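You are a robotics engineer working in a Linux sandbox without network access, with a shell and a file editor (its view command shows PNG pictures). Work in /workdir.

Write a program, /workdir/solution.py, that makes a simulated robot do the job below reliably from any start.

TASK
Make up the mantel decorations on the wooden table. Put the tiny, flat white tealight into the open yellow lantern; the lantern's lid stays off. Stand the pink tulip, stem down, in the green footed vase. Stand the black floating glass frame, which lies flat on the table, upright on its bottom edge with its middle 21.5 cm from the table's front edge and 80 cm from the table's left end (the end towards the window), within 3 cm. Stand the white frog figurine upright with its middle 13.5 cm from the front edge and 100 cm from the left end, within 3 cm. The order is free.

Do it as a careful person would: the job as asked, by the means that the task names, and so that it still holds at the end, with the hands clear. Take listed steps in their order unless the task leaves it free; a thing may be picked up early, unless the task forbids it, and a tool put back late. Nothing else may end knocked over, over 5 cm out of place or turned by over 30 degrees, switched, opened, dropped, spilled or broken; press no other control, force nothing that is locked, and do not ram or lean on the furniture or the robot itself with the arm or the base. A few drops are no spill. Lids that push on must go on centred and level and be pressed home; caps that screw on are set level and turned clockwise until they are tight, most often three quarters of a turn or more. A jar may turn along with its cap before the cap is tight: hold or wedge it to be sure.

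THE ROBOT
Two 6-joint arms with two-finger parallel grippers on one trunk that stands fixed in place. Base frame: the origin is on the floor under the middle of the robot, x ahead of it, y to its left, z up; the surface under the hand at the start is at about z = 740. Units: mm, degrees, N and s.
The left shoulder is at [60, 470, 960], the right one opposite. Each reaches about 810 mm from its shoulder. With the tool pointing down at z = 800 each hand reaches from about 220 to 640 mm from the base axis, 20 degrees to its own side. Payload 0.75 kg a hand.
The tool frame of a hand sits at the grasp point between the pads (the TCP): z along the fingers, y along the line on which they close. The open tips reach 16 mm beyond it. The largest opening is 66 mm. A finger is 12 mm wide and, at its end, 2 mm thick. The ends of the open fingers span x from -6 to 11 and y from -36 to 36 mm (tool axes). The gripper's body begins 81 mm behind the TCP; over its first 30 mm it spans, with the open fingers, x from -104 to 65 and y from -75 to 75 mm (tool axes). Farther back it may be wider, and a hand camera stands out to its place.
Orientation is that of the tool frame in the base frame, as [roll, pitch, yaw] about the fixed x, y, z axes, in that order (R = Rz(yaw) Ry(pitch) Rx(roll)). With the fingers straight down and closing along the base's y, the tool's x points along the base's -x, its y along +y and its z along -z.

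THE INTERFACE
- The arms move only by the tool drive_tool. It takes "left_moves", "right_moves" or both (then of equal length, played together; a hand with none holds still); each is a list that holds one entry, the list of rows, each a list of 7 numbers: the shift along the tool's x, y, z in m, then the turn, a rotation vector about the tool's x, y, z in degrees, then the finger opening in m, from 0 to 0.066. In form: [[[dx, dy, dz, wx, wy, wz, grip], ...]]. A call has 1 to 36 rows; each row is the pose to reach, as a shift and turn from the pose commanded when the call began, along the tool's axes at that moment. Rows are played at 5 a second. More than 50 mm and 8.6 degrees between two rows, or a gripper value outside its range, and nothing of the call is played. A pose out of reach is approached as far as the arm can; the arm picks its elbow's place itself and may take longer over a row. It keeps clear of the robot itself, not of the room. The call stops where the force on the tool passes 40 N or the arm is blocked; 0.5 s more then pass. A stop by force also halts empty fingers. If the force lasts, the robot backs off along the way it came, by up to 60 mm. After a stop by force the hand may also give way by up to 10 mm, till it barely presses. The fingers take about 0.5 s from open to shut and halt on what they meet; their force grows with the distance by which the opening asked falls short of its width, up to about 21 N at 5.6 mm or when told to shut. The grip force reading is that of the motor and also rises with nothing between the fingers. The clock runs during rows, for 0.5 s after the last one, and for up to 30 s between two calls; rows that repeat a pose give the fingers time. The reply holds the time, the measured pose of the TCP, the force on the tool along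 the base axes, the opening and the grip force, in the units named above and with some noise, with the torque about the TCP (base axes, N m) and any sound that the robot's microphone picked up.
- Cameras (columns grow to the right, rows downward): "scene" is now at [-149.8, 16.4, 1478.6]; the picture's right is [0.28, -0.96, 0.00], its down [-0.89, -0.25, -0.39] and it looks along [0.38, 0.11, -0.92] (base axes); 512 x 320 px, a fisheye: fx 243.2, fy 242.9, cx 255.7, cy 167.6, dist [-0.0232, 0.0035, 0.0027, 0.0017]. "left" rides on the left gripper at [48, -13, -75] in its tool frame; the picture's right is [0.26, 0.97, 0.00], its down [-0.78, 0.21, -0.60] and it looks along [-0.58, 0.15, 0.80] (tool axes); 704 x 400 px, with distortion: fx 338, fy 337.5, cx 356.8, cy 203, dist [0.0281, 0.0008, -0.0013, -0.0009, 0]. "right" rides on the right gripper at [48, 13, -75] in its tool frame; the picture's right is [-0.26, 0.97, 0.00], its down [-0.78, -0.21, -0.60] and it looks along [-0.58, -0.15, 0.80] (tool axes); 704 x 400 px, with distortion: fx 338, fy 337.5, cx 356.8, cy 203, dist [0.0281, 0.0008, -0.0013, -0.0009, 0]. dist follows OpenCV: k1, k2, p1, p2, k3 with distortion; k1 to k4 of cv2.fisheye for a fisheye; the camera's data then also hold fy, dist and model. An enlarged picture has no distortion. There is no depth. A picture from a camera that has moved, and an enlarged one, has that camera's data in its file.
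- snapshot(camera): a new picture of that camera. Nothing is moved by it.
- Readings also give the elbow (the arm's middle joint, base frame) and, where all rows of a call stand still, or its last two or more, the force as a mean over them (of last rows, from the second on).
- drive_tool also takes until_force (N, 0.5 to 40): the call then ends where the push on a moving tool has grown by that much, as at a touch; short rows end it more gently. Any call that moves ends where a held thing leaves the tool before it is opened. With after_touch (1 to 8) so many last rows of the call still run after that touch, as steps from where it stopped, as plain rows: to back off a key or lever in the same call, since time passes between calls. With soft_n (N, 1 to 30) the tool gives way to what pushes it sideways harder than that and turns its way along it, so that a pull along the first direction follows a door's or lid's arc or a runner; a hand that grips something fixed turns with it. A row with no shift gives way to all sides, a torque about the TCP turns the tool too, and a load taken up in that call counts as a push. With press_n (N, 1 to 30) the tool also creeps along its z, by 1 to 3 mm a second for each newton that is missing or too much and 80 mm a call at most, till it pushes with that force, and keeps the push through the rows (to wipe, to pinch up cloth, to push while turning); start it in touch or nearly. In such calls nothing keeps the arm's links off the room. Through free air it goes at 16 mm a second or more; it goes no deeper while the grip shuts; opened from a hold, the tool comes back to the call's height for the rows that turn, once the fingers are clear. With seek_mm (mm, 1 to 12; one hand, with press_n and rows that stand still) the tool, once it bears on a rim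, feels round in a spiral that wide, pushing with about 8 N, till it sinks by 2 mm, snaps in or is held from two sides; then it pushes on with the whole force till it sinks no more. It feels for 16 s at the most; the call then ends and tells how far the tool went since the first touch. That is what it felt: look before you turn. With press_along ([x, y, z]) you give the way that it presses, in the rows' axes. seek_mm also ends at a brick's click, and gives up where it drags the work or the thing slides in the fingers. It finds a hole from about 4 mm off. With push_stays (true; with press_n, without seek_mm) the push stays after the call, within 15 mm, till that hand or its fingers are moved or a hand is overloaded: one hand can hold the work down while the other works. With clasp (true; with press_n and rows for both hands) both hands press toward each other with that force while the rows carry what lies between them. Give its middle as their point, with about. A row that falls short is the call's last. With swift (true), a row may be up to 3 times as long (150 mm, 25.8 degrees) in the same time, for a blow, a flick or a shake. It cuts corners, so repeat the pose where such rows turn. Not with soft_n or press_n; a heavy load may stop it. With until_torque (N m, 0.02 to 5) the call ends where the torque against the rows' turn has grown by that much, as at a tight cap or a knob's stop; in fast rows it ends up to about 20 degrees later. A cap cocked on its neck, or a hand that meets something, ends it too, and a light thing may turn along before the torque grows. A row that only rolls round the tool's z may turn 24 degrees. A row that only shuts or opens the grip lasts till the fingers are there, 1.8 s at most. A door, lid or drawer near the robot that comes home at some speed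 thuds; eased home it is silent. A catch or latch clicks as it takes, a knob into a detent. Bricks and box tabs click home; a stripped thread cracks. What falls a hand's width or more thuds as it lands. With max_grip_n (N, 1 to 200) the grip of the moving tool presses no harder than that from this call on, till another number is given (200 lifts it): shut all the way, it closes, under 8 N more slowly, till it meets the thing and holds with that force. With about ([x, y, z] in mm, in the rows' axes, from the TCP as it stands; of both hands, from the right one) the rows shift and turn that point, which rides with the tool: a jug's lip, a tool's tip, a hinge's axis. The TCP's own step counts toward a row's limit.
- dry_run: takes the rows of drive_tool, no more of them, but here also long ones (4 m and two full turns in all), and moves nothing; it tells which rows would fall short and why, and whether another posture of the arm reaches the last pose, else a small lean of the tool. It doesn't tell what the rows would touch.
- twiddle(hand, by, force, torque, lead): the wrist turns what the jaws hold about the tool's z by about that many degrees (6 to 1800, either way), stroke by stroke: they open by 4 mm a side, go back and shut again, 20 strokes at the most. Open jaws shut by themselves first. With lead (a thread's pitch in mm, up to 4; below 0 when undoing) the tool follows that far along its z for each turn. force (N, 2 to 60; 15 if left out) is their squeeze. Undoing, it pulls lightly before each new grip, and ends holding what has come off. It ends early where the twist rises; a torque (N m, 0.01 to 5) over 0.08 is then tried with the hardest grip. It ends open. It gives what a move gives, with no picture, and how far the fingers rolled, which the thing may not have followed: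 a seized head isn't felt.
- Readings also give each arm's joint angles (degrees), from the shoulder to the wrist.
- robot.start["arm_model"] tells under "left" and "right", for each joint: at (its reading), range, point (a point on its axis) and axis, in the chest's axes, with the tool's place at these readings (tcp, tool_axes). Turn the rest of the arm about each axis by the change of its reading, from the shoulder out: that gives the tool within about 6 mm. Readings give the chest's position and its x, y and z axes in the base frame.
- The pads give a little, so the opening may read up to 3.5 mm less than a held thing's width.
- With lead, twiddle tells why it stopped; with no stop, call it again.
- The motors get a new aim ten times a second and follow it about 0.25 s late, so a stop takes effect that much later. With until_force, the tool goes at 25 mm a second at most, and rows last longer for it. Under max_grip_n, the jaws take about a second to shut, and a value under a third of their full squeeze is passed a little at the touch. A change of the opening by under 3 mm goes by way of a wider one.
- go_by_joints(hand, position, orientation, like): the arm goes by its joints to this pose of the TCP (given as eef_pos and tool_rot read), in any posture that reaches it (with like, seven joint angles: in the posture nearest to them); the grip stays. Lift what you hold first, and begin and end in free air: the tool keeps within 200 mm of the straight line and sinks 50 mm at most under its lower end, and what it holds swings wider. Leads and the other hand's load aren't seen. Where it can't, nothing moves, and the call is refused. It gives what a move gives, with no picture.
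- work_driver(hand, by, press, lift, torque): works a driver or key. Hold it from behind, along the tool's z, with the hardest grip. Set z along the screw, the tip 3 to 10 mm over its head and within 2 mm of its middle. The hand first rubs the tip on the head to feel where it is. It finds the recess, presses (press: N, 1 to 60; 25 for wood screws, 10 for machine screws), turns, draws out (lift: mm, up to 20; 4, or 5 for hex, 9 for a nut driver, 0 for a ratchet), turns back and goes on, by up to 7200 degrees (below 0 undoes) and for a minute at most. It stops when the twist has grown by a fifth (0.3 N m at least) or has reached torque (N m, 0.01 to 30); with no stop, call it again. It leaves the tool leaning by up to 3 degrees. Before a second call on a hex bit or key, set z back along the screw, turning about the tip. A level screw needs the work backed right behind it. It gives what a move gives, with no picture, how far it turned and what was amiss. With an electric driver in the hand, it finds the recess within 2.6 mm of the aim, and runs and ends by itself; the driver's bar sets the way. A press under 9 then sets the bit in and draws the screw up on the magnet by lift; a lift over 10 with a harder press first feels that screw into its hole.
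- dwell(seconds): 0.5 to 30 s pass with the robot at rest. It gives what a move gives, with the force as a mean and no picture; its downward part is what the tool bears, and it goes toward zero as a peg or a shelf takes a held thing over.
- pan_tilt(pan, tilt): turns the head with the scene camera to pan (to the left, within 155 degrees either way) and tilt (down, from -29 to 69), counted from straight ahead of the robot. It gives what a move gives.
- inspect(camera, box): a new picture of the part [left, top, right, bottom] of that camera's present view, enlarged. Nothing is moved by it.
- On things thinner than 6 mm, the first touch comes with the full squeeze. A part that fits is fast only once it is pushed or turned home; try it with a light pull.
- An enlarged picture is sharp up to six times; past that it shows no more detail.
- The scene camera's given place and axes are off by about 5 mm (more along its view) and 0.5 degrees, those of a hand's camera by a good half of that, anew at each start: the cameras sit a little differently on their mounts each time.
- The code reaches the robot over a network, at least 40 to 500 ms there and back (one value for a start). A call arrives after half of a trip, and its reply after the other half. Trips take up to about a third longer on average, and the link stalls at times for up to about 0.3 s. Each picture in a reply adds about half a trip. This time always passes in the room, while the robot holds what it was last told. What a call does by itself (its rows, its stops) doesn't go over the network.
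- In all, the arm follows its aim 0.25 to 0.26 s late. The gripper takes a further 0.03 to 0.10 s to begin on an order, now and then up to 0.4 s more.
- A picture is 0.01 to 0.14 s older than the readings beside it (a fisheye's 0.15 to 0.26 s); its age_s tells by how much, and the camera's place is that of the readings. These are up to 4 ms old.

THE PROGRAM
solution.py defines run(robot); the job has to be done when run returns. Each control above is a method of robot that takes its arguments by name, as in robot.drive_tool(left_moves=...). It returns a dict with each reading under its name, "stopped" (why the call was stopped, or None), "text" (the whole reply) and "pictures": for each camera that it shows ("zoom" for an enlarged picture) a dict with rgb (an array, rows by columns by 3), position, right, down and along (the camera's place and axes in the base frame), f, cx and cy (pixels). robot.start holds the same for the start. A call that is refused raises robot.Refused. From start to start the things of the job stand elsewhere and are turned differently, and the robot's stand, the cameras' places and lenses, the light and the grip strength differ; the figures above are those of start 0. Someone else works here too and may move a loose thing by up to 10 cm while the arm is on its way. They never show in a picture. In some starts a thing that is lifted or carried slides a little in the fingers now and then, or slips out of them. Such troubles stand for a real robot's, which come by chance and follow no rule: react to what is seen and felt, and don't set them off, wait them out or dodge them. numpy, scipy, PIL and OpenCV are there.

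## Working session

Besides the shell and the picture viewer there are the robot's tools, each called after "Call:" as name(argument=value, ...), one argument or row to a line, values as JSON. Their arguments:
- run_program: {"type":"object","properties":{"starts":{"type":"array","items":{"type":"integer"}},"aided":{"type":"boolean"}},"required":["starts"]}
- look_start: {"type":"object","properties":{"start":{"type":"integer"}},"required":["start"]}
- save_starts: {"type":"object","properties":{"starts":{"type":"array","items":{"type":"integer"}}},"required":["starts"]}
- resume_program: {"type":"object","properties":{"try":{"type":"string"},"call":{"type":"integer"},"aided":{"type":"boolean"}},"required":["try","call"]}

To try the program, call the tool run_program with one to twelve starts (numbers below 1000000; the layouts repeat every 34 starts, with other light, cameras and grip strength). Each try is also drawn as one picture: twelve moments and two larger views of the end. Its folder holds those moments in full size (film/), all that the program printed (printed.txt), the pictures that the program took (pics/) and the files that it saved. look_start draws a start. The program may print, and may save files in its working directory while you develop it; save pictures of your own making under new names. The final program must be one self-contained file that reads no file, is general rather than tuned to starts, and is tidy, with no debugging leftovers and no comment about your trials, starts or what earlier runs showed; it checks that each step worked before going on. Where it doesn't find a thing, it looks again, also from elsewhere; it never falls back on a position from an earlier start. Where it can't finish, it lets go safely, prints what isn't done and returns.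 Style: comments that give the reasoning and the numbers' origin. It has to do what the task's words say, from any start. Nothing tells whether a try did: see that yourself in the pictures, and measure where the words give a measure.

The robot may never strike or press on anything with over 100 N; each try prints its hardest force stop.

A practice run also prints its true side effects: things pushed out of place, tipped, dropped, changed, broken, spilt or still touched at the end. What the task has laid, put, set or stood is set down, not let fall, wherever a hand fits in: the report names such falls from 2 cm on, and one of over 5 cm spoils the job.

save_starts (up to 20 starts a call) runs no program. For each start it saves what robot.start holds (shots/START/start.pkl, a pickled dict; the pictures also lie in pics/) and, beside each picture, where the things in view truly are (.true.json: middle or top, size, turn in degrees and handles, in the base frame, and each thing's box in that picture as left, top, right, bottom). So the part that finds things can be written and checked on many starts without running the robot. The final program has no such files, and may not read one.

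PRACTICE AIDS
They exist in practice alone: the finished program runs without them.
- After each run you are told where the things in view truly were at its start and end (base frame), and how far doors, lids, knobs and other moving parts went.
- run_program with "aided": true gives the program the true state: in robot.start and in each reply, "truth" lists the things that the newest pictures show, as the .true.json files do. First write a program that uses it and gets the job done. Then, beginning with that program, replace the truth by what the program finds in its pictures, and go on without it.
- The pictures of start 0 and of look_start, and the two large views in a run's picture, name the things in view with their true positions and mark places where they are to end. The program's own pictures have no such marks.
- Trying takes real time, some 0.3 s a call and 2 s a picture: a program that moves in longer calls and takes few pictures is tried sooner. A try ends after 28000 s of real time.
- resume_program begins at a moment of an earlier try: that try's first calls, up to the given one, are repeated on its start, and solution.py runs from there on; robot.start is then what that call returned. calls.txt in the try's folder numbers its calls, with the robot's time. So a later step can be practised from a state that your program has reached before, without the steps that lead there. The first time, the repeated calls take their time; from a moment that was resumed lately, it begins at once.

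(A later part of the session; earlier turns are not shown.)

```bash
cd /workdir && ls && wc -l src/*.py dev/*.py && cat mk.sh && cat src/a_core.py
```

```text
__pycache__
dev
mk.sh
mont.py
pics
runs
shots
solution.py
src
start0
tab.py
   588 src/a_core.py
   170 src/b_shapes.py
   363 src/c_seeing.py
   159 src/d_room.py
   269 src/e_plans.py
   361 src/f_job.py
    30 dev/carve.py
    30 dev/col.py
    28 dev/common.py
    10 dev/ed.py
    35 dev/fit.py
    36 dev/fr.py
    31 dev/frogfit.py
    61 dev/lib0.py
    43 dev/off.py
    52 dev/plan_all.py
    21 dev/reg.py
    64 dev/reg2.py
    39 dev/t1.py
    27 dev/t2.py
    24 dev/t3.py
    49 dev/t4.py
    36 dev/t5.py
    90 dev/wrap.py
  2616 total
cd /workdir; if [ "$1" = dev ]; then cat src/*.py dev/wrap.py > solution.py; else cat src/*.py > solution.py; fi; python -m py_compile solution.py && python -m pyflakes solution.py 2>/dev/null; wc -l solution.py
from contextlib import suppress
from itertools import product
from typing import NamedTuple

import cv2
import numpy as np
from scipy.optimize import least_squares, minimize
from scipy.spatial.transform import Rotation

TABLE_Z = 740.0                   # height of the table top, from the robot's description
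UP = np.array([0.0, 0.0, 1.0])
DOWN = np.diag([-1.0, 1.0, -1.0])  # tool axes with the fingers down, closing along y
WIDE = 66.0                       # largest opening


class Trouble(Exception):
    """A step did not work out; the caller looks again and retries or gives up."""


# ---------------------------------------------------------------- geometry

def rot_x(deg):
    c, s = np.cos(np.radians(deg)), np.sin(np.radians(deg))
    return np.array([[1, 0, 0], [0, c, -s], [0, s, c]])


def rot_y(deg):
    c, s = np.cos(np.radians(deg)), np.sin(np.radians(deg))
    return np.array([[c, 0, s], [0, 1, 0], [-s, 0, c]])


def rot_z(deg):
    c, s = np.cos(np.radians(deg)), np.sin(np.radians(deg))
    return np.array([[c, -s, 0], [s, c, 0], [0, 0, 1]])


def turn(vector):
    """Rotation matrix of a rotation vector in degrees."""
    return cv2.Rodrigues(np.radians(np.asarray(vector, float)))[0]


def turn_vector(matrix):
    return Rotation.from_matrix(matrix).as_rotvec(degrees=True)


def norm(v):
    return float(np.linalg.norm(v))


def unit(v):
    return np.asarray(v, float) / (norm(v) + 1e-12)


def heading(v):
    return float(np.degrees(np.arctan2(v[1], v[0])))


def wrap(deg, period=360.0):
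    return (deg + period / 2) % period - period / 2


def angle_between(a, b):
    return float(np.degrees(np.arccos(np.clip(unit(a) @ unit(b), -1, 1))))


def at_height(xy, z):
    return np.array([xy[0], xy[1], z], float)


class Pose(NamedTuple):
    """A place, and axes as the columns of a matrix; a @ b is b given in a's frame."""

    position: np.ndarray
    axes: np.ndarray = np.eye(3)

    def __matmul__(self, other):
        return Pose(self.apply(other.position), self.axes @ other.axes)

    def apply(self, points):
        return np.asarray(points, float) @ self.axes.T + self.position

    def local(self, points):
        return (np.asarray(points, float) - self.position) @ self.axes

    def inverse(self):
        return Pose(self.local(np.zeros(3)), self.axes.T)

    def shifted(self, shift):
        return Pose(self.position + np.asarray(shift, float), self.axes)

    def turned(self, matrix, about=None):
        about = self.position if about is None else about
        return Pose(about + matrix @ (self.position - about), matrix @ self.axes)


def lengths(vectors):
    return np.sqrt(np.einsum("ij,ij->i", vectors, vectors))


def to_segments(points, starts, ends):
    """For each segment (rows) and point: the distance, and how far along (0 to 1) the nearest spot is."""
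    way = ends - starts
    span = (way ** 2).sum(1, keepdims=True) + 1e-9
    onto = way @ points.T - (way * starts).sum(1, keepdims=True)
    along = np.clip(onto / span, 0, 1)
    square = lengths(points) ** 2 - 2 * starts @ points.T + (starts ** 2).sum(1, keepdims=True)
    return np.sqrt(np.abs(square + along * (along * span - 2 * onto))), along


def to_box(points, low, high):
    return lengths(np.maximum(0, np.maximum(low - points, points - high)))


# -------------------------------------------------------------- kinematics

# Link lengths and joint ranges are those of robot.start["arm_model"], without its locked
# third joint. The left arm is the mirror image of the right one.
UPPER_ARM = np.array([59.55, 0.0, 300.0])
FOREARM = 300.0
HAND = 199.7
JOINT_RANGE = np.array([[-175, 175], [-104, 70], [2, 178], [-175, 175], [-105, 126], [-175, 175.0]])
MIRROR = {"left": -1, "right": 1}
PARK = np.array([0.0, -45, 110, 0, 113, 0])  # hand high beside the head camera's view of the table


def shoulder(side):
    return np.array([60.0, -470.0 * MIRROR[side], 960.0])


def chain(side, q):
    """Elbow, wrist, TCP and tool axes at the six joint angles q."""
    s = MIRROR[side]
    axes = rot_z(s * q[0]) @ rot_y(q[1])
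    elbow = shoulder(side) + axes @ UPPER_ARM
    axes = axes @ rot_y(q[2])
    wrist = elbow + axes[:, 2] * FOREARM
    axes = axes @ rot_z(s * q[3]) @ rot_y(q[4]) @ rot_z(s * q[5])
    return elbow, wrist, wrist + axes[:, 2] * HAND, axes


def forward(side, q):
    return chain(side, q)[2:]


def inverse(side, tcp, axes, like):
    """Joint angles (elbow up, wrist nearest to `like`) for a pose, or None.

    Seven degrees are kept from each stop, for the joints' zero errors and friction, and the
    elbow stays bent by 14 degrees, where the arm still follows a straight line well.
    """
    s = MIRROR[side]
    wrist = tcp - axes[:, 2] * HAND - shoulder(side)
    upper = norm(UPPER_ARM)
    cosine = (wrist @ wrist - upper ** 2 - FOREARM ** 2) / (2 * upper * FOREARM)
    if not -1 < cosine < np.cos(np.radians(14)):
        return None
    bend = np.arccos(cosine)
    kink = np.degrees(np.arctan2(UPPER_ARM[0], UPPER_ARM[2]))
    lean = np.degrees(np.arctan2(np.hypot(wrist[0], wrist[1]), wrist[2])
                      - np.arctan2(FOREARM * np.sin(bend), upper + FOREARM * np.cos(bend)))
    m = (rot_z(heading(wrist)) @ rot_y(lean + np.degrees(bend))).T @ axes
    found = []
    for flip in (1, -1):
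        q = np.array([s * heading(wrist), lean - kink, np.degrees(bend) + kink,
                      s * heading(flip * m[:2, 2]),
                      flip * np.degrees(np.arccos(np.clip(m[2, 2], -1, 1))),
                      s * heading([-flip * m[2, 0], flip * m[2, 1]])])
        if np.all(q > JOINT_RANGE[:, 0] + 7) and np.all(q < JOINT_RANGE[:, 1] - 7):
            found.append(q)
    return min(found, key=lambda q: np.abs(q - like).sum()) if found else None


def straight(side, q, tcp, axes, step=15.0):
    """Joint path along a straight line from the joint angles q to a pose, or None."""
    tcp0, axes0 = forward(side, q)
    swing = turn_vector(axes0.T @ axes)
    count = int(max(norm(tcp - tcp0) / step, norm(swing) / 4)) + 1
    path = []
    for t in np.arange(1, count + 1) / count:
        nxt = inverse(side, tcp0 + t * (tcp - tcp0), axes0 @ turn(t * swing), q)
        if nxt is None or np.abs(nxt - q).max() > 25:   # out of reach, or the wrist would flip
            return None
        q = nxt
        path.append(q)
    return path


def joint_line(q0, q1, step=3.0):
    count = int(np.abs(q1 - q0).max() / step) + 1
    return [q0 + (q1 - q0) * t for t in np.arange(1, count + 1) / count]


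def joint_lag(side, q):
    """Sag and friction of the soft joints in degrees: a joint rests at command + sag -+ friction.

    The figures were fitted to the readings after to-and-fro moves of each joint. Only the
    shoulder's depend much on posture, through the torque of the arm's weight (N m).
    """
    elbow, wrist, tcp, _ = chain(side, q)
    out = rot_z(MIRROR[side] * q[0])[:, 0]
    lever = (np.array([elbow, wrist, tcp]) - shoulder(side)) @ out / 1000
    torque = lever @ [8.2, 8.0, 3.5]
    sag = np.array([0, 0.2 + 0.155 * torque, 0.5, 0, 0, 0])
    friction = np.array([0.22, 0.52 + 0.095 * abs(torque), 0.48, 0.22, 0.3, 0.2])
    return sag, friction


class Arm:
    """One arm, driven in true joint angles: the readings plus the calibrated zero errors."""

    def __init__(self, robot, side):
        self.robot, self.side = robot, side
        self.zero = np.zeros(6)    # true minus read joint angles
        self.mount = np.zeros(6)   # the hand camera's shift and turn on its mount, in tool axes
        self.drift = np.zeros(6)   # sag beyond joint_lag, learnt on the way; a load shows here
        self.grip = WIDE
        self.command = None        # the joint command that the next rows count from
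        self.trail = []            # true joint angles passed since the last grasp
        self._read(robot.start)

    def _read(self, reply):
        self.read = np.delete(np.array(reply[self.side + "_joint angles"], float), 2)
        self.width = float(reply[self.side + "_width"])
        self.force = np.array(reply[self.side + "_wrist_force"], float)

    @property
    def q(self):
        return self.read + self.zero

    @property
    def tcp(self):
        return forward(self.side, self.q)[0]

    @property
    def pose(self):
        return Pose(*forward(self.side, self.q))

    def anchor(self, q=None):
        """Make the command known, at the start and after a stop, by sending the arm where it is.

        With true joint angles q, the arm goes there by its joints instead.
        """
        read = self.read if q is None else q - self.zero
        self.command = read - joint_lag(self.side, read)[0] - self.drift
        tcp, axes = forward(self.side, self.command)
        try:
            self._read(self.robot.go_by_joints(
                hand=self.side, position=tcp.tolist(),
                orientation=Rotation.from_matrix(axes).as_euler("xyz", degrees=True).tolist(),
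                like=np.insert(self.command, 2, 0).tolist()))
        except self.robot.Refused:
            pass   # the estimate is within the joints' friction, and `drift` takes up the rest

    def _play(self, commands):
        """Send joint commands as rows of drive_tool; return why it stopped early, or None."""
        ends = [forward(self.side, q) for q in (self.command, commands[0])]
        if norm(ends[0][0] - ends[1][0]) > 40 or norm(turn_vector(ends[0][1].T @ ends[1][1])) > 7.5:
            commands = joint_line(self.command, commands[0], 2.0) + commands[1:]   # too long for one row
        for first in range(0, len(commands), 36):
            part = commands[first:first + 36]
            tcp0, axes0 = forward(self.side, self.command)
            rows = []
            for q in part:
                tcp, axes = forward(self.side, q)
                rows.append([*(axes0.T @ (tcp - tcp0) / 1000).tolist(),
                             *turn_vector(axes0.T @ axes).tolist(), self.grip / 1000])
            reply = self.robot.drive_tool(**{self.side + "_moves": [rows]})
            self._read(reply)
            self.command = part[-1]
            if reply["stopped"]:
                self.anchor()
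                return reply["stopped"]
        return None

    def follow(self, path, speed=150.0, learn=True):
        """Run through true joint angles at about `speed` mm/s, leading each joint by its lag."""
        knots = np.array([self.q, *path]) - self.zero
        poses = [forward(self.side, q) for q in knots]
        # A row lasts 0.2 s. Turns count 5 mm a degree, and 30 mm a row (so 6 degrees) leaves
        # room under drive_tool's limits for the lead.
        spans = [max(norm(b[0] - a[0]), 5 * norm(turn_vector(a[1].T @ b[1])), 4 * np.abs(d).max(), 1e-6)
                 for a, b, d in zip(poses, poses[1:], np.diff(knots, axis=0))]
        length = np.r_[0, np.cumsum(spans)]
        stride = min(0.2 * speed, 30.0)
        marks = np.linspace(0, length[-1], int(length[-1] / stride) + 2)
        if length[-1] > 2 * stride > 20:   # ease in and out
            marks = np.sort(np.r_[marks, 0.3 * marks[1], marks[-1] - 0.3 * marks[1]])
        points = np.array([np.interp(marks, length, knots[:, j]) for j in range(6)]).T
        commands, way, held = [], np.zeros(6), points[0].copy()
        for q in points[1:]:
            moving = np.abs(q - held) > 0.08   # about one step of the joints' encoders
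            way[moving] = np.sign(q - held)[moving]
            held[moving] = q[moving]
            sag, friction = joint_lag(self.side, q)
            commands.append(q - sag - self.drift + way * friction)
        stopped = self._play(commands + commands[-1:])
        if stopped:
            self.trail += path[:int(np.argmin([norm(q - self.q) for q in path]))]
            raise Trouble(f"the {self.side} arm was stopped: {stopped}")
        self.trail += path
        miss = self.read - points[-1]
        if norm(self.tcp - forward(self.side, path[-1])[0]) > 22:   # twice the worst sag
            self.anchor()
            raise Trouble(f"the {self.side} arm fell short of its aim")
        if learn and np.abs(miss).max() < 3:   # more is no sag: a contact, or another posture
            self.drift = np.clip(self.drift + 0.6 * np.abs(way) * miss, -2, 2)

    def move(self, pose, speed=150.0, within=None, learn=True):
        """Go straight to a pose; with `within` (mm), correct until the TCP is that near."""
        for _ in range(3 if within else 1):
            if within and norm(self.tcp - pose.position) <= within:
                return
            path = straight(self.side, self.q, *pose)
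            if path is None:
                raise Trouble(f"the {self.side} arm cannot reach {np.round(pose.position)}")
            self.follow(path, speed, learn)

        """Tell the fingers an opening in mm; return the width they stop at."""
        self.grip = float(np.clip(opening, 0, WIDE))
        self._play([self.command] * 2)
        return self.width

    def rest(self, seconds=0.5):
        self._read(self.robot.dwell(seconds=seconds))


# ----------------------------------------------------------------- cameras

class View:
    """A picture with its camera's place; `axes` has the rows right, down and along."""

    def __init__(self, picture):
        self.rgb = np.asarray(picture["rgb"])
        self.position = np.array(picture["position"], float)
        self.axes = np.array([picture["right"], picture["down"], picture["along"]], float)
        self.focal = np.array([picture["f"], picture.get("fy", picture["f"])], float)
        self.centre = np.array([picture["cx"], picture["cy"]], float)
        self.dist = picture.get("dist")
        self.fisheye = picture.get("model") == "fisheye"
        self.given = self.position, self.axes

    def _lens(self, xy):
        if self.dist is None:
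            return xy
        k, r2 = self.dist, (xy ** 2).sum(1, keepdims=True)
        if self.fisheye:
            r = np.sqrt(r2) + 1e-9
            t = np.arctan(r)
            return xy / r * t * (1 + k[0] * t ** 2 + k[1] * t ** 4 + k[2] * t ** 6 + k[3] * t ** 8)
        skew = np.array([k[3], k[2]])
        return xy * (1 + k[0] * r2 + k[1] * r2 ** 2 + k[4] * r2 ** 3 + 2 * (xy @ skew)[:, None]) + r2 * skew

    def depth(self, points):
        return (np.atleast_2d(points) - self.position) @ self.axes[2]

    def pixels(self, points):
        local = (np.atleast_2d(points) - self.position) @ self.axes.T
        xy = np.clip(local[:, :2] / np.maximum(local[:, 2:], 1.0), -4, 4)
        return self._lens(xy) * self.focal + self.centre

    def rays(self, pixels):
        seen = (np.atleast_2d(pixels) - self.centre) / self.focal
        xy = seen.copy()
        for _ in range(6):
            xy += seen - self._lens(xy)
        return np.c_[xy, np.ones(len(xy))] @ self.axes

    def on_level(self, pixels, z):
        return hit_level(self.position, self.rays(pixels), z)

    def shows(self, points, margin=2):
        uv = self.pixels(points)
        size = np.array(self.rgb.shape[1::-1])
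        return np.all((uv >= margin) & (uv <= size - 1 - margin), axis=1) & (self.depth(points) > 10)


def hit_level(origin, rays, z):
    return origin + rays * ((z - origin[2]) / rays[:, 2])[:, None]


def sample(image, pixels):
    """Bilinear values of an image at pixels of shape (rows, columns, 2)."""
    return cv2.remap(image, pixels.astype(np.float32), None, cv2.INTER_LINEAR)


def place_hand_view(view, side, read, zero, mount):
    """True place and axes of a hand camera that was read at the joint angles `read`."""
    tcp0, axes0 = forward(side, read)
    tcp, axes = forward(side, read + zero)
    position, camera = view.given
    return (tcp + axes @ (axes0.T @ (position - tcp0) + mount[:3]),
            camera @ axes0 @ (axes @ turn(mount[3:])).T)


def place_head_view(view, error):
    position, camera = view.given
    return position + error[:3], camera @ turn(error[3:]).T


# The table map is a top view at 1 mm a pixel: rows along x, columns along y. It covers
# all of the table that the hand cameras see.
MAP_ORIGIN = np.array([140.0, -950.0])
MAP_SHAPE = (720, 1900)


def top_view(view, origin=MAP_ORIGIN, shape=MAP_SHAPE, z=TABLE_Z):
    """The picture projected on a level plane, and where that is valid."""
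    grid = np.mgrid[:shape[0], :shape[1]].reshape(2, -1).T + origin
    points = np.c_[grid, np.full(len(grid), z)]
    uv = view.pixels(points)
    valid = np.all((uv >= 2) & (uv <= np.array(view.rgb.shape[1::-1]) - 3), axis=1)
    return sample(view.rgb, uv.reshape(*shape, 2)), valid.reshape(shape)


def mosaic(tiles):
    """Head pictures joined on the table map, as one view straight down; black where none shows."""
    image = np.zeros((*MAP_SHAPE, 3), np.uint8)
    for tile in tiles:
        part, inside = top_view(tile)
        image[inside] = np.maximum(part[inside], 1)
    position = np.mean([tile.position for tile in tiles], axis=0)
    cy, cx = position[:2] - MAP_ORIGIN
    return View({"rgb": image, "position": position, "right": (0, 1, 0), "down": (1, 0, 0), "along": -UP,
                 "f": position[2] - TABLE_Z, "cx": cx, "cy": cy})


def grain(image, valid):
    """Fine detail at even contrast, so that two cameras' pictures of the wood compare."""
    weight = valid.astype(np.float32)
    grey = np.log(image.astype(np.float32).mean(2) + 8) * weight
    fine, coarse = (cv2.GaussianBlur(grey, (0, 0), s) / (cv2.GaussianBlur(weight, (0, 0), s) + 1e-4)
                    for s in (0.9, 4))
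    detail = (fine - coarse) * weight
    return detail / np.sqrt(cv2.GaussianBlur(detail ** 2, (0, 0), 6) + 0.008 ** 2)


def match_grain(view, table_grain, search, tolerance):
    """Pairs of table points, as a hand view and as the map place them; None if too few agree.

    Things that stand up from the table do not fit the plane's homography and drop out.
    """
    half = 16
    middle = view.on_level(view.centre, TABLE_Z)[0, :2] * 0.6 + view.position[:2] * 0.4
    low = np.clip(np.round(middle - MAP_ORIGIN - 380), 0, np.array(MAP_SHAPE) - 100).astype(int)
    shape = tuple(np.minimum(760, np.array(MAP_SHAPE) - low))
    image, valid = top_view(view, MAP_ORIGIN + low, shape)
    lit = image.max(2) > 0.45 * np.median(image[valid].max(1)) if valid.any() else valid
    valid &= cv2.erode(lit.astype(np.uint8), np.ones((7, 7))) > 0   # leaves out the black fingers
    own = grain(image, valid)
    filled = cv2.blur(valid.astype(np.float32), (2 * half + 1,) * 2)
    pairs = []
    for i in range(half, shape[0] - half, 20):
        for j in range(half, shape[1] - half, 20):
            if filled[i, j] < 0.9:
                continue
            a, b = np.maximum(low + [i, j] - half - search, 0)
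            c, d = low + [i, j] + half + search + 1
            score = cv2.matchTemplate(table_grain[a:c, b:d], own[i - half:i + half + 1, j - half:j + half + 1],
                                      cv2.TM_CCOEFF_NORMED)
            _, best, _, (v, u) = cv2.minMaxLoc(score)
            if best > 0.45 and 0 < u < score.shape[0] - 1 and 0 < v < score.shape[1] - 1:
                peak = [0.5 * (lo - hi) / (lo - 2 * best + hi - 1e-9)
                        for lo, hi in ((score[u - 1, v], score[u + 1, v]), (score[u, v - 1], score[u, v + 1]))]
                pairs.append([low[0] + i, low[1] + j, a + u + half + peak[0], b + v + half + peak[1]])
    if len(pairs) < 25:
        return None
    pairs = np.array(pairs).reshape(-1, 2, 2) + MAP_ORIGIN
    agree = cv2.findHomography(pairs[:, 0], pairs[:, 1], cv2.RANSAC, tolerance, maxIters=4000)[1]
    if agree is None or agree.sum() < 25:
        return None
    pairs = pairs[agree.ravel() > 0]
    return np.concatenate([pairs, np.full((len(pairs), 2, 1), TABLE_Z)], axis=2)


class Eyes:
    """The three cameras, calibrated against each other and the arms on the table's wood grain.

    The hands lie degrees from where they are read, mostly through zero errors of the joints.
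    A patch of grain seen by a hand camera and by the head camera must be one point of the
    table; from some hundred such points come the zero errors and the cameras' mounting errors.
    """

    def __init__(self, robot, arms):
        self.robot, self.arms = robot, arms
        self.error = np.zeros(6)   # the head camera's shift and turn, in base axes
        self.sightings = []
        robot.pan_tilt(pan=0, tilt=52)   # centres the table's front half; the head then stays put
        self.whole = View(robot.snapshot(camera="scene")["pictures"]["scene"])

    def zoom(self, points, least=44):
        """An enlarged head picture round some points; a box of 2 x 44 pixels is six times enlarged."""
        uv = self.whole.pixels(points)
        size = np.array(self.whole.rgb.shape[1::-1])
        half = min(max(least, np.ptp(uv, axis=0).max() / 2 + 4), size.min() / 2 - 1)
        middle = np.clip((uv.min(0) + uv.max(0)) / 2, half, size - half)
        box = [int(v) for v in (*(middle - half), *(middle + half))]
        view = View(self.robot.inspect(camera="scene", box=box)["pictures"]["zoom"])
        view.position, view.axes = place_head_view(view, self.error)
        return view

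    def hand(self, arm):
        view = View(self.robot.snapshot(camera=arm.side)["pictures"][arm.side])
        view.position, view.axes = place_hand_view(view, arm.side, arm.read, arm.zero, arm.mount)
        return view

    def survey(self):
        """Enlarged pictures of the whole table, and the map of its grain as the head is read."""
        self.tiles = [self.zoom([260, -800, TABLE_Z], 50)] + self.scan()
        rgb = mosaic(self.tiles).rgb
        self.grain = grain(rgb, rgb.max(2) > 0)

    def scan(self):
        """Two rows of enlarged pictures along the table; each covers some 40 cm."""
        return [self.zoom([x, y, TABLE_Z], 50) for x in (660, 340) for y in (-520, 680, -220, 380, 80)]

    def sight(self, arm, view):
        """Match a hand view with the map and keep 50 of the pairs for the calibration."""
        probe = View.__new__(View)
        probe.__dict__.update(view.__dict__)
        # Six degrees are 50 mm on the table from the hands' height: search wide, then narrow.
        for search, tolerance in ((64, 4.0), (12, 2.0), (4, 1.5)):
            pairs = match_grain(probe, self.grain, search, tolerance)
            if pairs is None:
                return False
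            position, axes = probe.position, probe.axes
            rays = (pairs[:, 0] - position) @ axes.T

            def misfit(x):
                seen = hit_level(position + x[:3], rays @ axes @ turn(x[3:]).T, TABLE_Z)
                return np.r_[(seen - pairs[:, 1])[:, :2].ravel(), x / 20]

            x = least_squares(misfit, np.zeros(6), loss="soft_l1").x
            probe.position, probe.axes = position + x[:3], axes @ turn(x[3:]).T
        keep = np.linspace(0, len(pairs) - 1, min(50, len(pairs))).astype(int)
        self.sightings.append((arm, arm.read.copy(), view, rays[keep], pairs[keep, 1] - self.whole.given[0]))
        return True

    def calibrate(self):
        """Fit all errors to the sightings; return the misfit on the table in mm (rms).

        The spreads are the description's: head 5 mm and 0.5 degrees, hand cameras half of that,
        joints some degrees. Each sighting also gets 0.15 degrees of play in every joint.
        """
        sides = list(self.arms)
        spread = np.r_[5, 5, 7, [0.5] * 3, ([1, 1, 1, 2.5, 2.5, 2.5] + [2.5] * 3 + [0.25] * 3) * 2,
                       [0.15] * 6 * len(self.sightings)]
        x = np.zeros(len(spread))
        x[:30] = np.r_[self.error, np.concatenate([np.r_[self.arms[s].zero, self.arms[s].mount] for s in sides])]

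        def misfit(sighting, v):
            arm, read, view, rays, head_rays = sighting
            position, axes = place_hand_view(view, arm.side, read, v[6:12] + v[18:], v[12:18])
            by_head = hit_level(self.whole.given[0] + v[:3], head_rays @ turn(v[3:6]).T, TABLE_Z)
            return (hit_level(position, rays @ axes, TABLE_Z) - by_head)[:, :2].ravel()

        for _ in range(5):   # Gauss-Newton; a match is good to 0.5 mm, stray ones are played down
            normal, slope, errors = np.diag(spread ** -2.0), x / spread ** 2, []
            for n, sighting in enumerate(self.sightings):
                own = 6 + 12 * sides.index(sighting[0].side)
                used = np.r_[0:6, own:own + 12, 30 + 6 * n:36 + 6 * n]
                e = misfit(sighting, x[used])
                jacobian = np.array([misfit(sighting, x[used] + d) - e for d in np.eye(24) * 0.01]).T / 0.01
                weight = 4 / (1 + (e / max(0.7, 2 * np.median(np.abs(e)))) ** 2)
                normal[np.ix_(used, used)] += jacobian.T @ (jacobian * weight[:, None])
                slope[used] += jacobian.T @ (e * weight)
                errors.append(e)
            x -= np.linalg.solve(normal, slope)
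        self.error = x[:6]
        for n, side in enumerate(sides):
            self.arms[side].zero, self.arms[side].mount = np.split(x[6 + 12 * n:18 + 12 * n], 2)
        for view in (self.whole, *self.tiles):
            view.position, view.axes = place_head_view(view, self.error)
        return float(np.sqrt(np.mean(np.concatenate(errors) ** 2)))


# Poses for the calibration: TCP, the fingers' lean from straight down (a rotation vector) and the
# turn about them. They vary every joint, and keep the hand 6 cm above the lantern (z = 955).
SIGHTS = {
    "left": [((330, 480, 1060), (0, 0, 0), 0), ((260, 420, 1040), (0, 25, 0), -70),
             ((400, 300, 1040), (25, 0, 0), 60), ((400, 60, 1050), (-20, -15, 0), -30),
             ((330, 120, 1040), (0, 10, 0), -130), ((330, 330, 1060), (-30, 0, 0), 30),
             ((300, 300, 1040), (0, -30, 0), 150)],
    "right": [((300, -480, 1000), (0, 0, 0), 0), ((260, -420, 960), (0, 25, 0), 70),
              ((380, -330, 1000), (-25, 0, 0), -60), ((400, -120, 1030), (20, -15, 0), 30),
              ((330, -160, 1020), (0, 10, 0), 130), ((330, -330, 1000), (30, 0, 0), -30),
              ((300, -300, 1000), (0, -30, 0), -150)],
}
```

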